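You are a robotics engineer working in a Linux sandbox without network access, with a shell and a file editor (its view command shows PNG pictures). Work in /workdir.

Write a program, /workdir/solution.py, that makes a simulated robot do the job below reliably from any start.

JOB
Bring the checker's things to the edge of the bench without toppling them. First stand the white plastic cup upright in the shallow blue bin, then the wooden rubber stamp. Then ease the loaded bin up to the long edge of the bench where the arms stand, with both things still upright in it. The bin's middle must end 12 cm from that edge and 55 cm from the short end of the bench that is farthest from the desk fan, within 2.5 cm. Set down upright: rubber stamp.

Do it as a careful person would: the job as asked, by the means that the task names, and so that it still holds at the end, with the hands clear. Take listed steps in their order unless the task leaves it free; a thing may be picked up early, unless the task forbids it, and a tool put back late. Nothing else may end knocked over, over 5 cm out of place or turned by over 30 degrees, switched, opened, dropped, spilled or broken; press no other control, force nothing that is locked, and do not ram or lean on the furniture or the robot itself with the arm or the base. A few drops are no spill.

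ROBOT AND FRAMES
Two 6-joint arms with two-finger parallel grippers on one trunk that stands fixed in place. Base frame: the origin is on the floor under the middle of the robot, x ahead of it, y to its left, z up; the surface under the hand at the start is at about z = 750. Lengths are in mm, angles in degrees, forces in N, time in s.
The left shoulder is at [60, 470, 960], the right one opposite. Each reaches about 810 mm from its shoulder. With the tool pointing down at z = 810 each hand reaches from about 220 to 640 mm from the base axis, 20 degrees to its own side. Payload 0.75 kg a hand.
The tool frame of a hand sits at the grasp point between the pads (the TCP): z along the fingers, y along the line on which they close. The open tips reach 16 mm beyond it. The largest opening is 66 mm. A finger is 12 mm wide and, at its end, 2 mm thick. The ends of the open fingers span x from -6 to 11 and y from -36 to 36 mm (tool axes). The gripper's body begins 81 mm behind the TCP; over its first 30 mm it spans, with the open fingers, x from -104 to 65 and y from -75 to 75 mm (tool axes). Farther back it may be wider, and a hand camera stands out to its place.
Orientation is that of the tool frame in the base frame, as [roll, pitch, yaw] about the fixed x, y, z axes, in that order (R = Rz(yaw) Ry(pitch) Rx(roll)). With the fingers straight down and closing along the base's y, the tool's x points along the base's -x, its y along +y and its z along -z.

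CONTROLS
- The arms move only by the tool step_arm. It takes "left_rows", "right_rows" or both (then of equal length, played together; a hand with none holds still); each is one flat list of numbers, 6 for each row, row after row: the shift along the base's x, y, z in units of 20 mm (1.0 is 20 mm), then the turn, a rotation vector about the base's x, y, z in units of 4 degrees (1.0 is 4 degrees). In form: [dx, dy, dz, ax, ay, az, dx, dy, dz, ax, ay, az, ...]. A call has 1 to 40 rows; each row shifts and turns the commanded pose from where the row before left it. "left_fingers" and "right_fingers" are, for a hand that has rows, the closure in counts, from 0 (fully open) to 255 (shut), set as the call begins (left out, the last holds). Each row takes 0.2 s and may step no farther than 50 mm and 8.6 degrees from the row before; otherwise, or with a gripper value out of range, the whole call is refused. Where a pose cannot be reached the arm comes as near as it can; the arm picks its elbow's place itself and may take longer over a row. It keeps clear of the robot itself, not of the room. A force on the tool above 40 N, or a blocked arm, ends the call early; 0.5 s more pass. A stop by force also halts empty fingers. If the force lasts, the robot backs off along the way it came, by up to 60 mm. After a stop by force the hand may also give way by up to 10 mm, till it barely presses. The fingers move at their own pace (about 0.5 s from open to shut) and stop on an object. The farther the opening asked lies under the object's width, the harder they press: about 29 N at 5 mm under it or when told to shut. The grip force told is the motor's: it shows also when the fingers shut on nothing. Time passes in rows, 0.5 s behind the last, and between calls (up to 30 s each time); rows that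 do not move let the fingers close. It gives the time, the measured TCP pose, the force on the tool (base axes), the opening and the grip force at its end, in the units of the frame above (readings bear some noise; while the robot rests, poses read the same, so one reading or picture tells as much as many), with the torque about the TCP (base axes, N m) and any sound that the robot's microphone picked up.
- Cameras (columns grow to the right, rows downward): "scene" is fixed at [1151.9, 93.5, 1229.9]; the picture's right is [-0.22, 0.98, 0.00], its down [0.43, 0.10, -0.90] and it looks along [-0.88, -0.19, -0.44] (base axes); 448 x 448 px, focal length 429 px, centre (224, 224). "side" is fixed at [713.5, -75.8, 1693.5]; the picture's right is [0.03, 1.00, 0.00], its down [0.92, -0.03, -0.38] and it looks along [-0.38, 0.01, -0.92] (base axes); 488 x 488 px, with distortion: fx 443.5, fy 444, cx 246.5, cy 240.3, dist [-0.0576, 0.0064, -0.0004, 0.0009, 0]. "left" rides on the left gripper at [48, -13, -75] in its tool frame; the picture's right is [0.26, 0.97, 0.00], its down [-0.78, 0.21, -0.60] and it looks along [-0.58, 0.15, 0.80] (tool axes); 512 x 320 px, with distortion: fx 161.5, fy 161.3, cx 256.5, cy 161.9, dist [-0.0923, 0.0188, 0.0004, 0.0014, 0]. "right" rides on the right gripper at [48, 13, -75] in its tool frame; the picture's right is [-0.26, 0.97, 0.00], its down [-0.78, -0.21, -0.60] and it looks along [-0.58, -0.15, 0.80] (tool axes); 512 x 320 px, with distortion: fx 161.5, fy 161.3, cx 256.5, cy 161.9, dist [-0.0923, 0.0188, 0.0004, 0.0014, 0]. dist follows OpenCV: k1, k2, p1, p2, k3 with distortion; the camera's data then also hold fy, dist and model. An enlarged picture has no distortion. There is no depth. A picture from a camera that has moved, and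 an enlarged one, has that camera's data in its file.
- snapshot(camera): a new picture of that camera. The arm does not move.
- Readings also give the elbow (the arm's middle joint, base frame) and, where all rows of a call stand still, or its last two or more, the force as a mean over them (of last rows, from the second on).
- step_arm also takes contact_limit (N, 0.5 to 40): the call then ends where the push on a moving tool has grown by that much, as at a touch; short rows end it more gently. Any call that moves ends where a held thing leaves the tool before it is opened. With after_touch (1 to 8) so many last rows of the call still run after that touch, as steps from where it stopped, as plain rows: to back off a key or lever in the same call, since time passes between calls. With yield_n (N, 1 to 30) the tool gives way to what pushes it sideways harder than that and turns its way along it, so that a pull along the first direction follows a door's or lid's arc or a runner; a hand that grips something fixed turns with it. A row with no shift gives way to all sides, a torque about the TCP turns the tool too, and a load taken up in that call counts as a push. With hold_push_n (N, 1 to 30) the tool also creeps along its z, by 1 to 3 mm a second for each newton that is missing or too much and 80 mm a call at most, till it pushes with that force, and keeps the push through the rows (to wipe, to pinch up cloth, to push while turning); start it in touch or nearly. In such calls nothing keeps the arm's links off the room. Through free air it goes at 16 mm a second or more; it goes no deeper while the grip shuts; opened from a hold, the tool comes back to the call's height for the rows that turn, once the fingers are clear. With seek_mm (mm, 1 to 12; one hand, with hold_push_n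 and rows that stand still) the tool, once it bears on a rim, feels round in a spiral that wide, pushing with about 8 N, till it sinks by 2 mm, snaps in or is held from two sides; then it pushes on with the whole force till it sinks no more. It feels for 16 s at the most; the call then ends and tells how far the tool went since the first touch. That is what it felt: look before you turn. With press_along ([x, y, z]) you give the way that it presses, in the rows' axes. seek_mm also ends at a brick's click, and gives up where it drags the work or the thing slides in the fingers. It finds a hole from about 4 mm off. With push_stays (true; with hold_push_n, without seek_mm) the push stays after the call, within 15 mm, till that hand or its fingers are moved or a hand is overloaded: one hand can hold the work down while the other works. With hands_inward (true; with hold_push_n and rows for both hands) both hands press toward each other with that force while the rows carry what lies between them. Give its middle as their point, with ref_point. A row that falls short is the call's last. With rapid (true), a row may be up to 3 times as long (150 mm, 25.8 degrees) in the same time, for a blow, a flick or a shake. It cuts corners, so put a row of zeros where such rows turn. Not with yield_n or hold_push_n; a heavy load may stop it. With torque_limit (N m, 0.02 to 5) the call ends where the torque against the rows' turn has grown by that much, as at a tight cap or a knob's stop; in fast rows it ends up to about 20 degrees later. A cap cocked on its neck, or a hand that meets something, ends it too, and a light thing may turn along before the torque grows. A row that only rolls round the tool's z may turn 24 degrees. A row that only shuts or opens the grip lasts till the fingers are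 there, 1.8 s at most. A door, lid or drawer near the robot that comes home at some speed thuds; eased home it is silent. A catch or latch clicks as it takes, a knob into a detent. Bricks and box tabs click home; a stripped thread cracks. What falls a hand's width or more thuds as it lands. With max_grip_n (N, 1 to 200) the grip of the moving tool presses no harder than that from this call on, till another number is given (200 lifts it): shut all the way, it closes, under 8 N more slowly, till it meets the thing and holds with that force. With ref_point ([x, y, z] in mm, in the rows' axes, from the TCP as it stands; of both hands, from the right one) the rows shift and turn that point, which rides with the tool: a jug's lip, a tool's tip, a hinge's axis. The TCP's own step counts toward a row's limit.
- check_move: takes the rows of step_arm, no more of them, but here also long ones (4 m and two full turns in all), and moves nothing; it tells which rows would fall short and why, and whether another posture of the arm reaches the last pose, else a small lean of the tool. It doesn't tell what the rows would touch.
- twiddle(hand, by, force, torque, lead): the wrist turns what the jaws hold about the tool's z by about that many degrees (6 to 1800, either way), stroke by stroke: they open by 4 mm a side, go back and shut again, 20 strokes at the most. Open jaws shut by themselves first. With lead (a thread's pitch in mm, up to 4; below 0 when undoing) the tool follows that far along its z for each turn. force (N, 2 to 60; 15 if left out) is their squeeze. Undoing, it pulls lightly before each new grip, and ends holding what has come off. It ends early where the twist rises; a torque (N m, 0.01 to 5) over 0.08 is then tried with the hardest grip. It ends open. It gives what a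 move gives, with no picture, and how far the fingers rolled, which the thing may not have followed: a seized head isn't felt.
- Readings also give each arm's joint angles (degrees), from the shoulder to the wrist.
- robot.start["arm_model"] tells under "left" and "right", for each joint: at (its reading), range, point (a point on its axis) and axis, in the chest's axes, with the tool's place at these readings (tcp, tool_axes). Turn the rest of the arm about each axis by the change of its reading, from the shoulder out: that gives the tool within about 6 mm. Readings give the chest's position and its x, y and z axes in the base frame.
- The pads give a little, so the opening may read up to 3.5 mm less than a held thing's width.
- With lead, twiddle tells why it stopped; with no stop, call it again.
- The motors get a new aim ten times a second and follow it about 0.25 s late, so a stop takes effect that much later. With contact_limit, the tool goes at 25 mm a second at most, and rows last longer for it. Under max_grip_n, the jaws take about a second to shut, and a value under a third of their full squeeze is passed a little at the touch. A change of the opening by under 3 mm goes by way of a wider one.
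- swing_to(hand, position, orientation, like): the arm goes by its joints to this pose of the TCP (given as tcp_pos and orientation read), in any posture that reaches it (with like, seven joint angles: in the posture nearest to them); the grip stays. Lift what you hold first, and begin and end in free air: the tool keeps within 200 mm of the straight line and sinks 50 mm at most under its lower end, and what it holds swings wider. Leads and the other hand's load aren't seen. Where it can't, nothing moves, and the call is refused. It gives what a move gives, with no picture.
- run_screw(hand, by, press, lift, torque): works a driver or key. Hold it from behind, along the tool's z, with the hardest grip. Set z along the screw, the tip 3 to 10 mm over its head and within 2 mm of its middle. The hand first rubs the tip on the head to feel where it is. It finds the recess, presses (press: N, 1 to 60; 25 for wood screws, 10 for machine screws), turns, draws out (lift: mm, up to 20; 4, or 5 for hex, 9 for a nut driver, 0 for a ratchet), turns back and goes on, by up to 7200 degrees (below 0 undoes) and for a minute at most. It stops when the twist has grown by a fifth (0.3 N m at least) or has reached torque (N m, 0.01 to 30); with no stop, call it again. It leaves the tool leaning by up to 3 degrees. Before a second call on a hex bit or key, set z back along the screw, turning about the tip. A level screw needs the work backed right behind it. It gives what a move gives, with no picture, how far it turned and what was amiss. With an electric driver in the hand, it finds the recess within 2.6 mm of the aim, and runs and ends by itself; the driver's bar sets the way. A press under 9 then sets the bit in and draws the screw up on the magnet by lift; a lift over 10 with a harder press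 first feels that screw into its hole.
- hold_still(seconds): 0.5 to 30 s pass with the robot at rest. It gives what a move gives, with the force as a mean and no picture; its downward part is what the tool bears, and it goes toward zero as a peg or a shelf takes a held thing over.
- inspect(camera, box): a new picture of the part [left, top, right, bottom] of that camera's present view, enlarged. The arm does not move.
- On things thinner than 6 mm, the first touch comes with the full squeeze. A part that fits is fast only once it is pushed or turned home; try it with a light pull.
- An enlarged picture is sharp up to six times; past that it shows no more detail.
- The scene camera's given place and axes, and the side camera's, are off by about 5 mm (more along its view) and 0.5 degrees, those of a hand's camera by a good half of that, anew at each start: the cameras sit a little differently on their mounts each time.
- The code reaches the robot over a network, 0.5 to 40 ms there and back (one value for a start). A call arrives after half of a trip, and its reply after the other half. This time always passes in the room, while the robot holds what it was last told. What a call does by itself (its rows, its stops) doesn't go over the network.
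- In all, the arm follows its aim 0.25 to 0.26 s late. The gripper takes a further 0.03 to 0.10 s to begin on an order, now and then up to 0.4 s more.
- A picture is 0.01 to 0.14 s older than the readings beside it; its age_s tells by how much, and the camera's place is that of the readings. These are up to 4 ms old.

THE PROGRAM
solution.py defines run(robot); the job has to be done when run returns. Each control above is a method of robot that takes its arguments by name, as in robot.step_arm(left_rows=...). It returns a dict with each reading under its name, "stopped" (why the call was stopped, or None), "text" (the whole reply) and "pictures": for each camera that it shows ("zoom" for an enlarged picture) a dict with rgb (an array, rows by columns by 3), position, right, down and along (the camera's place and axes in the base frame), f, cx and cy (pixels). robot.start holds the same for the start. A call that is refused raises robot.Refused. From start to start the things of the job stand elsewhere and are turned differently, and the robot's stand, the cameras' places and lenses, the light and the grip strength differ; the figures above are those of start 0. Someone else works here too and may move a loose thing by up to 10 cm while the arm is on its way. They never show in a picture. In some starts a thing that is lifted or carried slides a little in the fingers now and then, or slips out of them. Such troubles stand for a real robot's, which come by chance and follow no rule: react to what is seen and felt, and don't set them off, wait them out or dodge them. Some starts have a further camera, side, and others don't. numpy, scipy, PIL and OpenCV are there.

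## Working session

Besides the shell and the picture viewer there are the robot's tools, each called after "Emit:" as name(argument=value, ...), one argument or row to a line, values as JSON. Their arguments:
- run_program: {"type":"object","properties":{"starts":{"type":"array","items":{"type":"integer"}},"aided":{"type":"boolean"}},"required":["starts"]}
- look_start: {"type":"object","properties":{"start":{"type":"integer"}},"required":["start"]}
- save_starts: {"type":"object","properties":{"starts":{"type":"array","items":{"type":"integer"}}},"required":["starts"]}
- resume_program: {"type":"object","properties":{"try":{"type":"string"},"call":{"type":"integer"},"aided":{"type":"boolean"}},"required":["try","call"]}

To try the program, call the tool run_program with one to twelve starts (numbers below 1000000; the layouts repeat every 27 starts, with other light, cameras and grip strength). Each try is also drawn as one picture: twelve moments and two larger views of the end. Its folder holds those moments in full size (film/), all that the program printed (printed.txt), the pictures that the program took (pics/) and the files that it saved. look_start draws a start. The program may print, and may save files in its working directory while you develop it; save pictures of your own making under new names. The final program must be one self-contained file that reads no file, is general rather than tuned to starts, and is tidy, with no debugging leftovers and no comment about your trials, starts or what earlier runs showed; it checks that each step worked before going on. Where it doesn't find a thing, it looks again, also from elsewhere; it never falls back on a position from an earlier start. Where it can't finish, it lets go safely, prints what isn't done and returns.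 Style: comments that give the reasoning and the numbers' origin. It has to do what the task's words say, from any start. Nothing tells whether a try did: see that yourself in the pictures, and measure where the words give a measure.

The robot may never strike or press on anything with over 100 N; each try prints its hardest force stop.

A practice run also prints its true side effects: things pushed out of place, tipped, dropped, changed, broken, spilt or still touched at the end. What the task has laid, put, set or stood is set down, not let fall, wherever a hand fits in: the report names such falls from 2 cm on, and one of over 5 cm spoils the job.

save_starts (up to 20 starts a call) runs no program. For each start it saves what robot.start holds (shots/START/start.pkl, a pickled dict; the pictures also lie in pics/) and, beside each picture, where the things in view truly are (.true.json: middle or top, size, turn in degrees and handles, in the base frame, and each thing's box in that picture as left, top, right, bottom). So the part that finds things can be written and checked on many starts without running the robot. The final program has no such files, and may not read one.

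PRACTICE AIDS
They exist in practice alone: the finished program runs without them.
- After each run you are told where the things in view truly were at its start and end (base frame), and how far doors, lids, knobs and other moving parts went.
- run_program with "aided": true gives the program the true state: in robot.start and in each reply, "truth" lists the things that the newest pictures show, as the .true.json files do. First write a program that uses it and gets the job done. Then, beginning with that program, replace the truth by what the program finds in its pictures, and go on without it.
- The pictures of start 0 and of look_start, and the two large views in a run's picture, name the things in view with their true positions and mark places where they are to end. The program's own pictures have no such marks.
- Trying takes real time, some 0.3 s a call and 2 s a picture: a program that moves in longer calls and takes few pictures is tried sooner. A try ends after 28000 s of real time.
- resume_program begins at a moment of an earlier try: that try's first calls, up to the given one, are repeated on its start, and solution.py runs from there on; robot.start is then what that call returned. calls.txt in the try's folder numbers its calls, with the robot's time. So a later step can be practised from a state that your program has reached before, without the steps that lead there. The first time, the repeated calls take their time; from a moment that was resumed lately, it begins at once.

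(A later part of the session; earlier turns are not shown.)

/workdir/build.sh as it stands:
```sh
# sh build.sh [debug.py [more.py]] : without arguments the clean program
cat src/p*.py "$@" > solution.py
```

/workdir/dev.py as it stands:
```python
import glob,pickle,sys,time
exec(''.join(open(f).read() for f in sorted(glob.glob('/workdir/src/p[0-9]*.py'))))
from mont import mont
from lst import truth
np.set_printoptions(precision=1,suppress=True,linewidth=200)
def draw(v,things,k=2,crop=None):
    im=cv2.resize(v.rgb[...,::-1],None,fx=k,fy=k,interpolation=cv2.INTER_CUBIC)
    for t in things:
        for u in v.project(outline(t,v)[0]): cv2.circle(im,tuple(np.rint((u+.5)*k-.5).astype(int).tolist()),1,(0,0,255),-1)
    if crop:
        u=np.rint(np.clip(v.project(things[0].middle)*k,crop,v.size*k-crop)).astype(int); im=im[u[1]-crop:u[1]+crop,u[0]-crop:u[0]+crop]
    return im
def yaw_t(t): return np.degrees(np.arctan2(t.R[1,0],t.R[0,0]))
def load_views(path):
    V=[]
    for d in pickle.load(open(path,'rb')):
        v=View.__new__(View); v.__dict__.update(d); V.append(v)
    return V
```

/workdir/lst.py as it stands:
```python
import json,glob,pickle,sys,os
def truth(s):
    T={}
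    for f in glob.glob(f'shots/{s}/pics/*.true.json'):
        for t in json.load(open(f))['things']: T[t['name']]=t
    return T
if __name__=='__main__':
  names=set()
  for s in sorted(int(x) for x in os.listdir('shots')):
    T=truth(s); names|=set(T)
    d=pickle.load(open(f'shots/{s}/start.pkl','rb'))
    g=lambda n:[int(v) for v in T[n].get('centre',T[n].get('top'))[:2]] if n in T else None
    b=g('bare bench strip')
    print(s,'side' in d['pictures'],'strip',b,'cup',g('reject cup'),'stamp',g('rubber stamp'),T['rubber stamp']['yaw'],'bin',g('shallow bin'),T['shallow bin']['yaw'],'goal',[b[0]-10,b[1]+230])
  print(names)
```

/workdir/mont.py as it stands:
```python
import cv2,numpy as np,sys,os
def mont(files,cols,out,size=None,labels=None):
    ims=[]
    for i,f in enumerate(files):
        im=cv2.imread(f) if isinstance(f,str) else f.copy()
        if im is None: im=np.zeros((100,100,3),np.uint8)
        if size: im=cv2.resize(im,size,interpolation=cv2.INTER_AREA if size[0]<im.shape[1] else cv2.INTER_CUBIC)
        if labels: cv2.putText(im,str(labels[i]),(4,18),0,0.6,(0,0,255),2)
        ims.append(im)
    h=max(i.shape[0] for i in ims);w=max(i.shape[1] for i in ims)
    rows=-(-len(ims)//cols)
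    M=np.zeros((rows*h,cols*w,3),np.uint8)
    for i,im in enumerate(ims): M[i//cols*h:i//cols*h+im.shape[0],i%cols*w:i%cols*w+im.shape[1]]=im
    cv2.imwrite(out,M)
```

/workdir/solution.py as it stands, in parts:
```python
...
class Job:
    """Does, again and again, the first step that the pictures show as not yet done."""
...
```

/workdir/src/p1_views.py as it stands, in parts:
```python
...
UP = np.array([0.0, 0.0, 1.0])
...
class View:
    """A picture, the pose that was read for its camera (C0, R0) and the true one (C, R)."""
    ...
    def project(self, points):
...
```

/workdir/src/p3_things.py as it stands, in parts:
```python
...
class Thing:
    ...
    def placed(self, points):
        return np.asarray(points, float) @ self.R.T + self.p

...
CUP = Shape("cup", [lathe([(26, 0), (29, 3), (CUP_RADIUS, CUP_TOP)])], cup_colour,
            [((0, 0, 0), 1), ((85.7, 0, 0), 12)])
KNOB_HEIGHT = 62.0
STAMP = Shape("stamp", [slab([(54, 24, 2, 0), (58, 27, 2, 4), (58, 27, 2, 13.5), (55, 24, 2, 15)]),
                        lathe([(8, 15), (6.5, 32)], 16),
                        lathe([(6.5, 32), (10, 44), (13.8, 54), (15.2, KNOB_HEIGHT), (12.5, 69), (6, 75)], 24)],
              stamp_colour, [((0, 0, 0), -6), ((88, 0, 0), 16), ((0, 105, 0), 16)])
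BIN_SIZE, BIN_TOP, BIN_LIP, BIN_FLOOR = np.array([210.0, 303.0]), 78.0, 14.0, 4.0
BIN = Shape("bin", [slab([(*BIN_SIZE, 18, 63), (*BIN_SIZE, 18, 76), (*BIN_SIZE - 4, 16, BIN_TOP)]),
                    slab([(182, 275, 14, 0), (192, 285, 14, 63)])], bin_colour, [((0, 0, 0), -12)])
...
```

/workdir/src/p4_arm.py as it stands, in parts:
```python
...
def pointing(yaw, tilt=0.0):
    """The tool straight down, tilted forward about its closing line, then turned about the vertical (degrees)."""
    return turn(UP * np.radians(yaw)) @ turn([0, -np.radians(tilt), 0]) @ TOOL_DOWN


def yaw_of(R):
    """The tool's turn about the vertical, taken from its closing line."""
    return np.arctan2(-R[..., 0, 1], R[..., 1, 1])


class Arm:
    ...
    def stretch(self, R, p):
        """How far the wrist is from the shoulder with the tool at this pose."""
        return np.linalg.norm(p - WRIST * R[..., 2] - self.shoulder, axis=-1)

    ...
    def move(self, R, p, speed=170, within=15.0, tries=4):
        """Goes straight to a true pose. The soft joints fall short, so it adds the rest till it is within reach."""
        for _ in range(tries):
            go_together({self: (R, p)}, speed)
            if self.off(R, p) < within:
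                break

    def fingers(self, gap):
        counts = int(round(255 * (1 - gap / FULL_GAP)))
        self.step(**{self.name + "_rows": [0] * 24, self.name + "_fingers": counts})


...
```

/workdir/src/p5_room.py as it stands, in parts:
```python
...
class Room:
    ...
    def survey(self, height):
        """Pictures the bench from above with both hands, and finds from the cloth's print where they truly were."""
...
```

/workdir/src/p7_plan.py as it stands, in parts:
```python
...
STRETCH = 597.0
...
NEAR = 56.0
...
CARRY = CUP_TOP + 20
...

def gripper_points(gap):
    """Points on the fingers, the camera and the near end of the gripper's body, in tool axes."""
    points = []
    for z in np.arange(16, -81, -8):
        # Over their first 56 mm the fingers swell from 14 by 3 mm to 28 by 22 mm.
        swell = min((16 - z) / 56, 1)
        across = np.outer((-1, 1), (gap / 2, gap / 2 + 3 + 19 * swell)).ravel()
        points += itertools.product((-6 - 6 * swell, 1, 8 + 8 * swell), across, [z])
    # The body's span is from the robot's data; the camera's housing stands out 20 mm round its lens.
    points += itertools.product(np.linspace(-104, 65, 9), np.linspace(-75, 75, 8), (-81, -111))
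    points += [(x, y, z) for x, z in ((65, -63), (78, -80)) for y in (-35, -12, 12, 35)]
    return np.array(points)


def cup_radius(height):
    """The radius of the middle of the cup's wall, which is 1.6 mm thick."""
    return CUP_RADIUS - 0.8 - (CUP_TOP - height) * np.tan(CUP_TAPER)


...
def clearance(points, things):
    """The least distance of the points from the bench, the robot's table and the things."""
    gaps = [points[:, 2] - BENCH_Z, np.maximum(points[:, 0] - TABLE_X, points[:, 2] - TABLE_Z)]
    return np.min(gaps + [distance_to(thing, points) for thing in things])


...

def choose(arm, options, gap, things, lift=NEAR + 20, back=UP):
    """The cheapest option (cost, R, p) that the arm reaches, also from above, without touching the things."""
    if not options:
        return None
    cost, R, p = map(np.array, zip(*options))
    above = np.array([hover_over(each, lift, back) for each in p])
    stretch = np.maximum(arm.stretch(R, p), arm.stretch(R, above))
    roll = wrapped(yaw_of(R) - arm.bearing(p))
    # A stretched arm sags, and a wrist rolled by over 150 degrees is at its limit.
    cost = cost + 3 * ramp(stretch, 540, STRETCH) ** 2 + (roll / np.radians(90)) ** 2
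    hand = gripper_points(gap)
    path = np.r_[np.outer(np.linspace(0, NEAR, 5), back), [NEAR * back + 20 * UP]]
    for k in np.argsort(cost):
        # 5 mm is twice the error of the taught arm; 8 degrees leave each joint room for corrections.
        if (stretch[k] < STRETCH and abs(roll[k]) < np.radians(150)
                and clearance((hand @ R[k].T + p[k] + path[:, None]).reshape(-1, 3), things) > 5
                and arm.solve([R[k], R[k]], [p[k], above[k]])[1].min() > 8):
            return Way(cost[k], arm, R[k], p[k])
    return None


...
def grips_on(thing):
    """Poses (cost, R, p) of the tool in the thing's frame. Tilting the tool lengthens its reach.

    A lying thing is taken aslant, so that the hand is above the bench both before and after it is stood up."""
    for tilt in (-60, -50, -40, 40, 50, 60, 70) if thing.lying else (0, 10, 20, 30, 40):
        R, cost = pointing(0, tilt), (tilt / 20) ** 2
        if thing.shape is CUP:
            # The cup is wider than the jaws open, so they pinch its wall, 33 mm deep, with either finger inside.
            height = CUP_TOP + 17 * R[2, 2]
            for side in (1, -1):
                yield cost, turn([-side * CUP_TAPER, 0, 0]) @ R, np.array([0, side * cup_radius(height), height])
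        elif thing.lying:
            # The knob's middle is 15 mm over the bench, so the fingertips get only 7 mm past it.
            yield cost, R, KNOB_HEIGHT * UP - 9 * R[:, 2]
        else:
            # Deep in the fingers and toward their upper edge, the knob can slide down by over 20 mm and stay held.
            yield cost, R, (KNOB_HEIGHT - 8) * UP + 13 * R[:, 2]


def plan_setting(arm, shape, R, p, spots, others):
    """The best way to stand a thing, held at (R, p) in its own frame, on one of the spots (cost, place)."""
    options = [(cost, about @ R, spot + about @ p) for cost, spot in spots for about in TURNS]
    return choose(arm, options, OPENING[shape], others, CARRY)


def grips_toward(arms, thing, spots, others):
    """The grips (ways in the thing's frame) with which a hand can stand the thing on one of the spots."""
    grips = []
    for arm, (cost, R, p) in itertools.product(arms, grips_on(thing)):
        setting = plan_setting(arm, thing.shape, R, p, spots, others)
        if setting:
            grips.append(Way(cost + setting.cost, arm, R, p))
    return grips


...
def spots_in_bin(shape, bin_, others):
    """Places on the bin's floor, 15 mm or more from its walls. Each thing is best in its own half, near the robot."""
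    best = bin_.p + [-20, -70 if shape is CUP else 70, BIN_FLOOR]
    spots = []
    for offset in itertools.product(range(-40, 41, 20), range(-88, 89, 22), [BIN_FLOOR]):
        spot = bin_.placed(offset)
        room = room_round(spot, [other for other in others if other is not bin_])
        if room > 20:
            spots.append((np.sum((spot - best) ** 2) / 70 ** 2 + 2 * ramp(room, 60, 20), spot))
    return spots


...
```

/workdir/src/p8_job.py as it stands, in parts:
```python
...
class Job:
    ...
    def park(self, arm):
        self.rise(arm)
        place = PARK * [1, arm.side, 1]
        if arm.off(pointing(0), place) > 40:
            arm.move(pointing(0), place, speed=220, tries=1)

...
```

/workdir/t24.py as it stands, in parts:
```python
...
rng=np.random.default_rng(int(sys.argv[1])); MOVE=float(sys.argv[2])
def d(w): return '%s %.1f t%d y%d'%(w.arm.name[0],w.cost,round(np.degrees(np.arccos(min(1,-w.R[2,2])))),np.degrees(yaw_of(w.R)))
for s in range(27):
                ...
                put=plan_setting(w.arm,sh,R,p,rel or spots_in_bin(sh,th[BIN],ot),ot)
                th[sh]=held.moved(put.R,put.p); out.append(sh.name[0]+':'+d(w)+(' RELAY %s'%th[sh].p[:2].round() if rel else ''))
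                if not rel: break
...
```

```bash
cd /workdir && python3 - <<'EOF'
def sub(f,a,b,n=1):
    s=open(f).read(); assert s.count(a)>=1,(f,a); open(f,'w').write(s.replace(a,b) if n==0 else s.replace(a,b,n))
sub('src/p7_plan.py','''            yield cost, R, (KNOB_HEIGHT - 8) * UP + 13 * R[:, 2]
''','''            yield cost, R, (KNOB_HEIGHT - 8) * UP + 13 * R[:, 2]
            # Shallower grips hold less surely, but reach farther and keep the hand higher over the bin's wall.
            yield cost + 3, R, (KNOB_HEIGHT - 8) * UP + 3 * R[:, 2]
            yield cost + 6, R, (KNOB_HEIGHT - 5) * UP - 2 * R[:, 2]
''')
EOF
python3 t24.py 0 0 | grep -E "^(4|5|8|9|12|20) "; for m in CUP STAMP BIN; do for s in 1 2; do python3 t24.py $s 100 $m > /tmp/t24_$m$s.txt & done; done; wait; grep -H -E '!!!' /tmp/t24_*[12].txt | cut -c1-220; grep -c pull /tmp/t24_*[12].txt
```

```text
4 | c:r 1.5 t20 y26 | s:l 19.0 t0 y-23 RELAY [390.  50.] | s:r 11.8 t30 y59 | b:r 3.3 t20 y90 206 | b:l 0.5 t0 y0 212 | 1
5 | c:r 0.7 t11 y38 | s:r 4.8 t40 y60 | b:r 1.0 t10 y89 293 | b:r 4.3 t20 y0 153 | b:l 0.3 t0 y0 51 | 1
8 | c:r 1.1 t20 y45 | s:l 13.2 t0 y-37 RELAY [340.  50.] | s:r 6.2 t40 y60 | b:r 1.7 t10 y89 251 | b:l 0.4 t0 y0 237 | 1
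9 | c:r 1.6 t20 y31 | s:l 11.2 t30 y-45 | b:r 3.7 t20 y89 239 | b:l 0.3 t0 y0 180 | 1
12 | c:r 0.8 t11 y44 | s:r 5.0 t40 y48 | b:r 1.1 t10 y89 273 | b:l 1.7 t20 y0 245 | 1
20 | c:r 1.3 t20 y3 | s:l 13.8 t0 y-33 RELAY [340.  50.] | s:r 6.8 t40 y59 | b:r 2.4 t10 y90 265 | b:l 0.4 t0 y0 191 | 1
/tmp/t24_BIN1.txt:8 | bin [709. -89.] | c:r 4.8 t40 y61 | !!! no hand can slide the bin | 2
/tmp/t24_BIN2.txt:4 | bin [710. -44.] | c:r 6.4 t40 y26 | !!! no hand can slide the bin | 2
/tmp/t24_BIN2.txt:8 | bin [661. -21.] | c:r 4.6 t40 y45 | !!! no hand can slide the bin | 3
/tmp/t24_BIN2.txt:20 | bin [698. -43.] | c:r 5.7 t40 y18 | !!! no hand can slide the bin | 2
/tmp/t24_BIN1.txt:3
/tmp/t24_BIN2.txt:3
/tmp/t24_CUP1.txt:0
/tmp/t24_CUP2.txt:0
/tmp/t24_STAMP1.txt:0
/tmp/t24_STAMP2.txt:0
```

```bash
cd /workdir && sh build.sh debug.py && python3 -c "import ast;ast.parse(open('solution.py').read())" && nproc && free -g | head -2
```

```text
2
               total        used        free      shared  buff/cache   available
Mem:               3           0           3           0           0           3
```

Emit:
run_program(
  starts=[31,36,32,47,46,39],
)

```text
start 31: the program ran to its end; ended at 568 s after 526 calls; force stops 0; side effects: none; picture: runs/013_start31/film.png
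truly, at the start (base frame, mm): reject cup middle [328.0, -334.0, 800.0], turned -3.0 degrees; shallow blue bin top [617.0, -82.0, 754.0], turned 180.0 degrees; rubber stamp middle [493.0, 209.0, 788.0], turned -69.0 degrees; shallow bin middle [617.0, -82.0, 789.0], turned 180.0 degrees; bare bench strip top [420.0, -100.0, 750.0], turned 90.0 degrees; dial middle [605.0, 250.0, 798.0], turned to 0.0 degrees (shut 0.0, open 355.0); clockwork timer middle [605.0, 250.0, 767.0], turned -110.0 degrees
truly, at the end (base frame, mm): reject cup middle [575.0, -145.0, 804.0], turned -21.0 degrees; shallow blue bin top [617.0, -82.0, 754.0], turned -180.0 degrees; rubber stamp middle [388.0, 108.0, 788.0], turned -81.0 degrees; shallow bin middle [617.0, -82.0, 789.0], turned -180.0 degrees; bare bench strip top [420.0, -100.0, 750.0], turned 90.0 degrees
truly, parts that move: dial turns from 0 (shut) to 355 (open) degrees: 0 at the start, 0 to 0 on the way, 0 at the end; bench scale tare button slides from 0 (shut) to 2 (open) mm: -0 at the start, -0 to -0 on the way, -0 at the end
Looking again: there is no way to set the stamp down
Looking again: there is no way to set the stamp down
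Looking again: there is no way to set the stamp down
Looking again: there is no way to set the stamp down
Looking again: there is no way to set the stamp down
Looking again: there is no way to set the stamp down
Looking again: there is no way to set the stamp down
Looking again: there is no way to set the stamp down
Not done: the stamp does not stand in the bin; the bin is not at its place; the end state could not be checked
goal [409.3 124.7] bin [617.4 -79.6]

start 36: the program ran to its end; ended at 345 s after 291 calls; force stops 0; side effects: none; picture: runs/013_start36/film.png
truly, at the start (base frame, mm): reject cup middle [395.0, -250.0, 800.0], turned 107.0 degrees; shallow blue bin top [599.0, -51.0, 754.0], turned 180.0 degrees; rubber stamp middle [340.0, 151.0, 788.0], turned -151.0 degrees; shallow bin middle [599.0, -51.0, 789.0], turned 180.0 degrees; bare bench strip top [370.0, -100.0, 750.0], turned 90.0 degrees; dial middle [555.0, 250.0, 798.0], turned to 0.0 degrees (shut 0.0, open 355.0); clockwork timer middle [555.0, 250.0, 767.0], turned -110.0 degrees
truly, at the end (base frame, mm): reject cup middle [320.0, 63.0, 804.0], turned 83.0 degrees; shallow blue bin top [358.0, 128.0, 754.0], turned 179.0 degrees; rubber stamp middle [340.0, 217.0, 792.0], turned -166.0 degrees; shallow bin middle [358.0, 128.0, 789.0], turned 179.0 degrees; bare bench strip top [370.0, -100.0, 750.0], turned 90.0 degrees; ink pad middle [595.0, 535.0, 758.0], turned 90.0 degrees; batch card middle [570.0, 390.0, 751.0], turned 94.0 degrees; nozzle cap middle [635.0, -365.0, 838.0], turned 65.0 degrees
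truly, parts that move: dial turns from 0 (shut) to 355 (open) degrees: 0 at the start, 0 to 0 on the way, 0 at the end; bench scale tare button slides from 0 (shut) to 2 (open) mm: -0 at the start, -0 to -0 on the way, -0 at the end
Looking again: there is no way to set the stamp down
Looking again: there is no way to set the stamp down
Done: cup and stamp stand in the bin at its place.
goal [355.9 125.4] bin [354.8 126.5]

start 32: the program ran to its end; ended at 329 s after 279 calls; force stops 0; side effects: none; picture: runs/013_start32/film.png
truly, at the start (base frame, mm): reject cup middle [330.0, -339.0, 800.0], turned 129.0 degrees; shallow blue bin top [653.0, -225.0, 754.0], turned 180.0 degrees; rubber stamp middle [357.0, 139.0, 788.0], turned 91.0 degrees; shallow bin middle [653.0, -225.0, 789.0], turned 180.0 degrees; bare bench strip top [370.0, -250.0, 750.0], turned 90.0 degrees; nozzle cap middle [635.0, -515.0, 838.0], turned 65.0 degrees; fresh glue bottle middle [635.0, -515.0, 798.0], turned 65.0 degrees; dial middle [555.0, 100.0, 798.0], turned to 0.0 degrees (shut 0.0, open 355.0); nozzle cap middle [700.0, -570.0, 838.0], turned 115.0 degrees; clockwork timer middle [555.0, 100.0, 767.0], turned -110.0 degrees; fresh glue bottle middle [700.0, -570.0, 798.0], turned 115.0 degrees; tyre bag middle [793.0, -462.0, 775.0]
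truly, at the end (base frame, mm): reject cup middle [316.0, -110.0, 804.0], turned 129.0 degrees; shallow blue bin top [357.0, -19.0, 754.0], turned 177.0 degrees; rubber stamp middle [320.0, 47.0, 792.0], turned 27.0 degrees; shallow bin middle [357.0, -19.0, 789.0], turned 177.0 degrees; bare bench strip top [370.0, -250.0, 750.0], turned 90.0 degrees; nozzle cap middle [635.0, -515.0, 838.0], turned 65.0 degrees; fresh glue bottle middle [635.0, -515.0, 798.0], turned 65.0 degrees; nozzle cap middle [700.0, -570.0, 838.0], turned 115.0 degrees
truly, parts that move: dial turns from 0 (shut) to 355 (open) degrees: 0 at the start, 0 to 0 on the way, 0 at the end
Looking again: there is no way to set the stamp down
Done: cup and stamp stand in the bin at its place.
goal [357.5 -20.7] bin [356.8 -16.5]

start 47: the program ran to its end; ended at 298 s after 256 calls; force stops 0; side effects: none; picture: runs/013_start47/film.png
truly, at the start (base frame, mm): reject cup middle [298.0, -392.0, 800.0], turned -86.0 degrees; shallow blue bin top [625.0, -111.0, 754.0], turned -180.0 degrees; rubber stamp middle [439.0, 181.0, 788.0], turned 116.0 degrees; shallow bin middle [625.0, -111.0, 789.0], turned -180.0 degrees; bare bench strip top [370.0, -150.0, 750.0], turned 90.0 degrees; dial middle [555.0, 200.0, 798.0], turned to 0.0 degrees (shut 0.0, open 355.0); clockwork timer middle [555.0, 200.0, 767.0], turned -110.0 degrees; nozzle cap middle [635.0, -415.0, 838.0], turned 65.0 degrees; fresh glue bottle middle [635.0, -415.0, 798.0], turned 65.0 degrees; nozzle cap middle [700.0, -470.0, 838.0], turned 115.0 degrees
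truly, at the end (base frame, mm): reject cup middle [310.0, -3.0, 804.0], turned -105.0 degrees; shallow blue bin top [359.0, 77.0, 754.0], turned -174.0 degrees; rubber stamp middle [319.0, 117.0, 792.0], turned 28.0 degrees; shallow bin middle [359.0, 77.0, 789.0], turned -174.0 degrees; bare bench strip top [370.0, -150.0, 750.0], turned 90.0 degrees; bench scale tare button middle [579.0, -695.0, 769.0], slid to -0.0 (shut 0.0, open 2.0); nozzle cap middle [635.0, -415.0, 838.0], turned 65.0 degrees; ink pad middle [595.0, 485.0, 758.0], turned 90.0 degrees
truly, parts that move: dial turns from 0 (shut) to 355 (open) degrees: 0 at the start, 0 to 0 on the way, 0 at the end; bench scale tare button slides from 0 (shut) to 2 (open) mm: -0 at the start, -0 to -0 on the way, -0 at the end
Done: cup and stamp stand in the bin at its place.
goal [362.6  78.6] bin [362.7  80.7]

start 46: the program ran to its end; ended at 290 s after 246 calls; force stops 0; side effects: none; picture: runs/013_start46/film.png
truly, at the start (base frame, mm): reject cup middle [304.0, -274.0, 800.0], turned 156.0 degrees; shallow blue bin top [550.0, -155.0, 754.0], turned -180.0 degrees; rubber stamp middle [433.0, 211.0, 788.0], turned 43.0 degrees; shallow bin middle [550.0, -155.0, 789.0], turned -180.0 degrees; bare bench strip top [370.0, -150.0, 750.0], turned 90.0 degrees; nozzle cap middle [635.0, -415.0, 838.0], turned 65.0 degrees; dial middle [555.0, 200.0, 798.0], turned to 0.0 degrees (shut 0.0, open 355.0); fresh glue bottle middle [635.0, -415.0, 798.0], turned 65.0 degrees; clockwork timer middle [555.0, 200.0, 767.0], turned -110.0 degrees
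truly, at the end (base frame, mm): reject cup middle [318.0, 10.0, 804.0], turned 145.0 degrees; shallow blue bin top [357.0, 77.0, 754.0], turned 179.0 degrees; rubber stamp middle [316.0, 139.0, 792.0], turned -32.0 degrees; shallow bin middle [357.0, 77.0, 789.0], turned 179.0 degrees; bare bench strip top [370.0, -150.0, 750.0], turned 90.0 degrees; nozzle cap middle [635.0, -415.0, 838.0], turned 65.0 degrees; ink pad middle [595.0, 485.0, 758.0], turned 90.0 degrees
truly, parts that move: dial turns from 0 (shut) to 355 (open) degrees: 0 at the start, 0 to 0 on the way, 0 at the end; bench scale tare button slides from 0 (shut) to 2 (open) mm: -0 at the start, -0 to -0 on the way, -0 at the end
Done: cup and stamp stand in the bin at its place.
goal [356.6  79.6] bin [354.3  80.6]

start 39: the program ran to its end; ended at 267 s after 222 calls; force stops 0; side effects: none; picture: runs/013_start39/film.png
truly, at the start (base frame, mm): reject cup middle [304.0, -231.0, 800.0], turned -106.0 degrees; shallow blue bin top [633.0, -166.0, 754.0], turned 180.0 degrees; rubber stamp middle [457.0, 76.0, 788.0], turned 169.0 degrees; shallow bin middle [633.0, -166.0, 789.0], turned 180.0 degrees; bare bench strip top [370.0, -150.0, 750.0], turned 90.0 degrees; nozzle cap middle [635.0, -415.0, 838.0], turned 65.0 degrees; dial middle [555.0, 200.0, 798.0], turned to 0.0 degrees (shut 0.0, open 355.0); clockwork timer middle [555.0, 200.0, 767.0], turned -110.0 degrees; fresh glue bottle middle [635.0, -415.0, 798.0], turned 65.0 degrees; nozzle cap middle [700.0, -470.0, 838.0], turned 115.0 degrees; fresh glue bottle middle [700.0, -470.0, 798.0], turned 115.0 degrees; batch card middle [570.0, 340.0, 751.0], turned 94.0 degrees
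truly, at the end (base frame, mm): reject cup middle [316.0, -9.0, 804.0], turned -122.0 degrees; shallow blue bin top [358.0, 79.0, 754.0], turned 177.0 degrees; rubber stamp middle [323.0, 124.0, 792.0], turned 117.0 degrees; shallow bin middle [358.0, 79.0, 789.0], turned 177.0 degrees; bare bench strip top [370.0, -150.0, 750.0], turned 90.0 degrees; bench scale tare button middle [579.0, -695.0, 769.0], slid to -0.0 (shut 0.0, open 2.0); nozzle cap middle [635.0, -415.0, 838.0], turned 65.0 degrees; ink pad middle [595.0, 485.0, 758.0], turned 90.0 degrees
truly, parts that move: dial turns from 0 (shut) to 355 (open) degrees: 0 at the start, 0 to 0 on the way, 0 at the end; bench scale tare button slides from 0 (shut) to 2 (open) mm: -0 at the start, -0 to -0 on the way, -0 at the end
Done: cup and stamp stand in the bin at its place.
goal [359.3  81.9] bin [360.7  82.5]
```

```bash
cd /workdir && cat > x_body.py <<'EOF'

def run(robot):
    job = Job(robot)
    job.room.survey(1080)
    arm = job.room.arms['right']
    job.park(job.room.arms['left'])
    arm.fingers(60)
    out=[]
    for yaw,tilt in ((100,0),(10,0),(55,0),(10,60),(10,-30)):
        arm.move(pointing(yaw,tilt), np.array([430.,-60,930]), within=3)
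        R,p=arm.pose
        for cam in job.room.fixed:
            ref=job.room.reference[cam]
            c=ref.project(p-80*R[:,2]); h=150/np.linalg.norm(p-ref.C)*ref.f[0]
            pic=robot.inspect(camera=cam, box=[float(c[0]-h),float(max(c[1]-h,0)),float(c[0]+h),float(c[1]+h)])['pictures']['zoom']
            v=View(pic,cam); d=ref.R@ref.R0.T
            v.R=d@v.R0; v.C=ref.C
            out.append((v.rgb,v.f,v.centre,v.dist,v.R,v.C,R,p))
    _pickle.dump(out,open('body.pkl','wb'))
EOF
sh build.sh debug.py x_body.py
```

```text
(no output)
```

Emit:
run_program(
  starts=[19],
)

```text
start 19: the program ran to its end; ended at 59 s after 42 calls; force stops 0; side effects: none; picture: runs/014_start19/film.png
truly, at the start (base frame, mm): reject cup middle [304.0, -274.0, 800.0], turned 156.0 degrees; shallow blue bin top [550.0, -155.0, 754.0], turned -180.0 degrees; rubber stamp middle [433.0, 211.0, 788.0], turned 43.0 degrees; shallow bin middle [550.0, -155.0, 789.0], turned -180.0 degrees; bare bench strip top [370.0, -150.0, 750.0], turned 90.0 degrees; dial middle [555.0, 200.0, 798.0], turned to 0.0 degrees (shut 0.0, open 355.0); clockwork timer middle [555.0, 200.0, 767.0], turned -110.0 degrees; nozzle cap middle [635.0, -415.0, 838.0], turned 65.0 degrees; fresh glue bottle middle [635.0, -415.0, 798.0], turned 65.0 degrees; batch card middle [570.0, 340.0, 751.0], turned 94.0 degrees
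truly, at the end (base frame, mm): reject cup middle [304.0, -274.0, 800.0], turned 156.0 degrees; shallow blue bin top [550.0, -155.0, 754.0], turned -180.0 degrees; rubber stamp middle [433.0, 211.0, 788.0], turned 43.0 degrees; shallow bin middle [550.0, -155.0, 789.0], turned -180.0 degrees; bare bench strip top [370.0, -150.0, 750.0], turned 90.0 degrees; dial middle [555.0, 200.0, 798.0], turned to 0.0 degrees (shut 0.0, open 355.0); clockwork timer middle [555.0, 200.0, 767.0], turned -110.0 degrees; nozzle cap middle [635.0, -415.0, 838.0], turned 65.0 degrees; fresh glue bottle middle [635.0, -415.0, 798.0], turned 65.0 degrees; ink pad middle [595.0, 485.0, 758.0], turned 90.0 degrees
truly, parts that move: dial turns from 0 (shut) to 355 (open) degrees: 0 at the start, 0 to 0 on the way, 0 at the end; bench scale tare button slides from 0 (shut) to 2 (open) mm: -0 at the start, -0 to -0 on the way, -0 at the end
```

```bash
cd /workdir && cat > t31.py <<'EOF'
from dev import *
out=pickle.load(open('runs/014_start19/body.pkl','rb'))
ims=[]
for k in map(int,sys.argv[1:]):
    rgb,f,c,dist,Rv,C,R,p=out[k]
    v=View.__new__(View); v.f,v.centre,v.dist,v.R,v.C=f,c,dist,Rv,C
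    s=600/rgb.shape[1]
    im=cv2.resize((255*(rgb[...,::-1]/255.)**0.55).astype(np.uint8),(600,600)); sy=600/rgb.shape[0]
    P=gripper_points(60)
    for q,u in zip(P,v.project(P@R.T+p)):
        col=(0,0,255) if q[2]==-81 else (0,200,255) if q[2]==-111 else (255,0,255) if q[0]>60 else (0,255,0)
        cv2.circle(im,(int(u[0]*s),int(u[1]*sy)),1,col,-1)
    ims.append(im)
mont(ims,3,'v/a.png')
EOF
python3 t31.py 0 2 4 6 7 8
```

```text
(no output)
```

View /workdir/v/a.png

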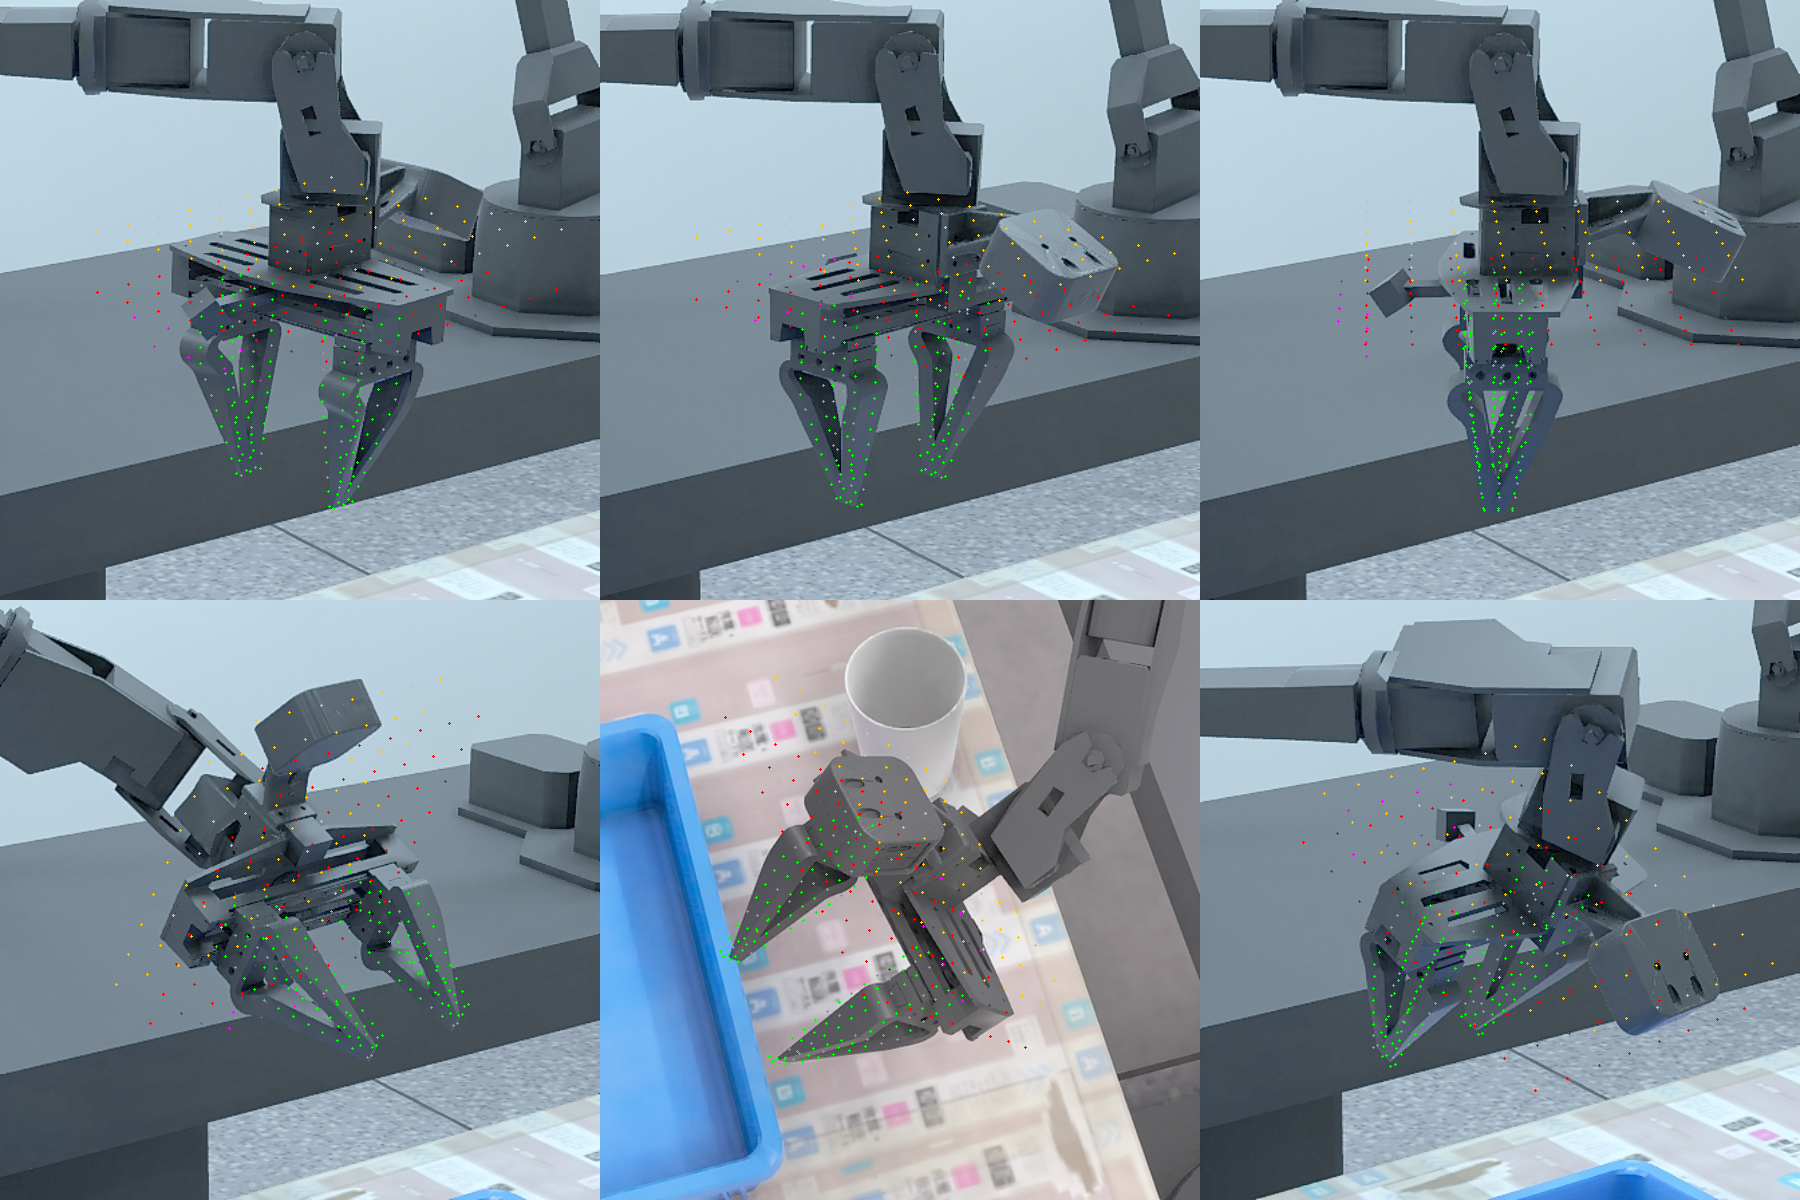

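```bash
cd /workdir && python3 - <<'EOF'
def sub(f,a,b,n=1):
    s=open(f).read(); assert s.count(a)>=1,(f,a); open(f,'w').write(s.replace(a,b) if n==0 else s.replace(a,b,n))
f='src/p7_plan.py'
s=open(f).read()
a=s.index('def gripper_points'); b=s.index('def cup_radius')
s=s[:a]+'''def box_points(*spans):
    """A grid of points, at most 13 mm apart, in the box with these spans in x, y and z."""
    return list(itertools.product(*(np.linspace(low, high, int((high - low) / 13) + 2) for low, high in spans)))


def gripper_points(arm, gap):
    """Points on the hand, in tool axes. The outer sizes are from the robot's data, the rest from pictures of it."""
    points = []
    for z in np.arange(16, -70, -8):
        # Over their first 56 mm the fingers swell from 13 by 3 mm to 50 by 24 mm.
        swell = min((16 - z) / 56, 1)
        across = np.outer((-1, 1), (gap / 2, gap / 2 + 3 + 21 * swell)).ravel()
        points += itertools.product(0.5 + np.linspace(-1, 1, 5) * (6.5 + 18.5 * swell), across, [z])
    camera_y = arm.mount_p[1]
    rail = box_points((-25, 25), (-75, 75), (-82, -70))
    camera = box_points((45, 65), (camera_y - 10, camera_y + 10), (-85, -73))
    stalk = box_points((25, 45), (camera_y - 5, camera_y + 5), (-84, -78))
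    bracket = box_points((-104, -50), (-25, 25), (-105, -81))
    motor = box_points((-30, 30), (-30, 30), (-140, -100))
    return np.array(points + rail + camera + stalk + bracket + motor)


'''+s[b:]
open(f,'w').write(s)
sub(f,'''def choose(arm, options, gap, things, lift=NEAR + 20, back=UP):
    """The cheapest option (cost, R, p) that the arm reaches, also from above, without touching the things."""''',
'''def choose(arm, options, gap, things, lift=NEAR + 20, back=UP, slack=0.0):
    """The cheapest option (cost, R, p) that the arm reaches, also from above, without touching the things.

    With slack, so many more mm of room and of reach must be left."""''')
sub(f,'hand = gripper_points(gap)','hand = gripper_points(arm, gap)')
sub(f,'''        # 5 mm is twice the error of the taught arm; 8 degrees leave each joint room for corrections.
        if (stretch[k] < STRETCH and abs(roll[k]) < np.radians(150)
                and clearance((hand @ R[k].T + p[k] + path[:, None]).reshape(-1, 3), things) > 5''',
'''        # 5 mm is twice the error of the taught arm; 8 degrees leave each joint room for corrections.
        if (stretch[k] < STRETCH - slack and abs(roll[k]) < np.radians(150)
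                and clearance((hand @ R[k].T + p[k] + path[:, None]).reshape(-1, 3), things) > 5 + slack''')
sub(f,'def plan_setting(arm, shape, R, p, spots, others):','def plan_setting(arm, shape, R, p, spots, others, slack=0.0):')
sub(f,'others, CARRY)','others, CARRY, slack=slack)')
sub(f,'''        setting = plan_setting(arm, thing.shape, R, p, spots, others)
''','''        # The grip will come out some mm off, and must still do then.
        setting = plan_setting(arm, thing.shape, R, p, spots, others, slack=4)
''')
sub(f,'[-20, -70 if shape is CUP else 70, BIN_FLOOR]','[-20, -85 if shape is CUP else 70, BIN_FLOOR]')
sub('t31.py','gripper_points(60)','gripper_points(type("A",(),{"mount_p":[48,13,-75]}),60)')
sub('t24.py',"def d(w): return '%s %.1f","def d(w): return '%s %.1f")
sub('t24.py',"out.append(sh.name[0]+':'+d(w)+","out.append(sh.name[0]+':'+d(w)+(' d%d'%held.placed(62*UP)[2] if sh is STAMP else '')+' >y%d %s'%(np.degrees(yaw_of(put.R)),(th[sh].p-th[BIN].p)[:2].round())+")
EOF
python3 t31.py 0 2 4 6 7 8; python3 t24.py 0 0 | sed 's/| b:.*|/|/'
```

```text
0 | c:r 1.2 t20 y27 >y59 [-20. -88.] | s:l 3.6 t20 y-38 d-20 >y-45 [-20.  66.] | 2
1 | c:r 0.1 t4 y7 >y29 [-40. -88.] | s:l 8.3 t0 y-44 d-20 >y-60 [-227.  221.] RELAY [340.  50.] | s:r 1.3 t20 y59 d-20 >y29 [-20.  44.] | 2
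2 | c:r 0.3 t11 y18 >y59 [-20. -88.] | s:l 9.8 t40 y-39 d-9 >y-59 [ 0. 44.] | 2
3 | c:r 0.3 t11 y56 >y45 [-20. -88.] | s:l 9.3 t0 y-44 d-21 >y-59 [-238.  193.] RELAY [340.  50.] | s:r 2.3 t20 y59 d-20 >y29 [-20.  44.] | 2
4 | c:r 1.5 t20 y26 >y0 [-40. -66.] | pull:r 3.3 t20 y90 60 | s:l 16.5 t0 y-23 d-21 >y-45 [-167.  232.] RELAY [390. 150.] | s:r 9.5 t40 y59 d-9 >y59 [ 0. 66.] | 2
5 | c:r 0.9 t11 y23 >y-15 [-40. -66.] | s:r 6.3 t40 y60 d-19 >y45 [ 0. 66.] | 1
6 | c:r 1.1 t20 y55 >y59 [-20. -88.] | s:l 1.6 t20 y-50 d-20 >y-45 [-20.  66.] | 2
7 | c:r 0.4 t11 y25 >y59 [-20. -88.] | s:r 3.9 t20 y54 d-20 >y0 [-40.  22.] | 1
8 | c:r 1.1 t20 y61 >y29 [-40. -88.] | s:l 15.6 t0 y-37 d-20 >y-59 [-271.  158.] RELAY [340.  50.] | s:r 8.6 t30 y60 d-9 >y29 [-20.  44.] | 2
9 | c:r 1.6 t20 y31 >y59 [-20. -88.] | pull:r 2.4 t20 y89 60 | s:r 6.2 t40 y59 d-19 >y44 [ 0. 44.] | 2
10 | c:r 0.3 t11 y60 >y59 [-20. -88.] | s:l 2.2 t20 y-46 d-20 >y-45 [-20.  66.] | 2
11 | c:r 0.4 t11 y23 >y59 [-20. -88.] | s:r 4.1 t30 y54 d-19 >y45 [ 0. 44.] | 1
12 | c:r 1.0 t11 y44 >y-14 [-40. -66.] | s:r 9.3 t40 y48 d-9 >y45 [20. 44.] | 2
13 | c:r 2.3 t20 y38 >y75 [-20. -88.] | s:l 1.6 t20 y-15 d-20 >y-45 [-20.  66.] | 1
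14 | c:r 2.4 t20 y32 >y75 [-20. -88.] | s:l 1.6 t20 y-17 d-20 >y-45 [-20.  66.] | 1
15 | c:r 0.5 t11 y26 >y75 [-20. -88.] | s:r 5.0 t30 y58 d-19 >y45 [ 0. 44.] | 1
16 | c:r 0.0 t4 y22 >y29 [-20. -88.] | s:r 3.7 t30 y60 d-19 >y45 [ 0. 66.] | 1
17 | c:r 1.0 t11 y36 >y75 [-20. -88.] | s:l 4.6 t30 y-34 d-19 >y0 [-40.  66.] | 2
18 | c:r 0.8 t11 y28 >y75 [-20. -88.] | s:l 3.0 t20 y-47 d-20 >y-45 [-20.  66.] | 2
19 | c:r 0.1 t4 y50 >y45 [-20. -88.] | s:l 8.2 t0 y-32 d-20 >y-59 [-210.  205.] RELAY [340.  50.] | s:r 1.2 t20 y60 d-20 >y29 [-20.  44.] | 2
20 | c:r 1.3 t20 y19 >y29 [-40. -88.] | s:l 19.8 t0 y-33 d-20 >y-45 [-235.  211.] RELAY [390. 100.] | s:r 12.8 t40 y59 d-1 >y14 [-20.  44.] | 2
21 | c:r 2.3 t20 y38 >y75 [-20. -88.] | s:l 2.5 t20 y-134 d-20 >y-45 [-20.  66.] | 1
22 | c:r 0.3 t11 y23 >y45 [-20. -88.] | s:l 9.1 t0 y-15 d-21 >y-59 [-296.  209.] RELAY [290.  50.] | s:r 2.1 t20 y60 d-20 >y29 [-20.  44.] | 2
23 | c:r 0.2 t4 y25 >y59 [-20. -88.] | s:l 8.5 t0 y-43 d-21 >y-59 [-236.  217.] RELAY [340.  50.] | s:r 1.5 t20 y60 d-20 >y29 [-20.  44.] | 2
24 | c:r 1.9 t20 y56 >y75 [-20. -88.] | s:l 3.9 t20 y-45 d-20 >y-45 [-20.  66.] | 1
25 | c:r 0.6 t11 y52 >y75 [-20. -88.] | s:l 3.2 t20 y-36 d-20 >y-45 [-20.  66.] | 2
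26 | c:r 0.0 t4 y48 >y29 [-20. -88.] | s:r 2.1 t20 y55 d-20 >y29 [-20.  66.] | 1
```

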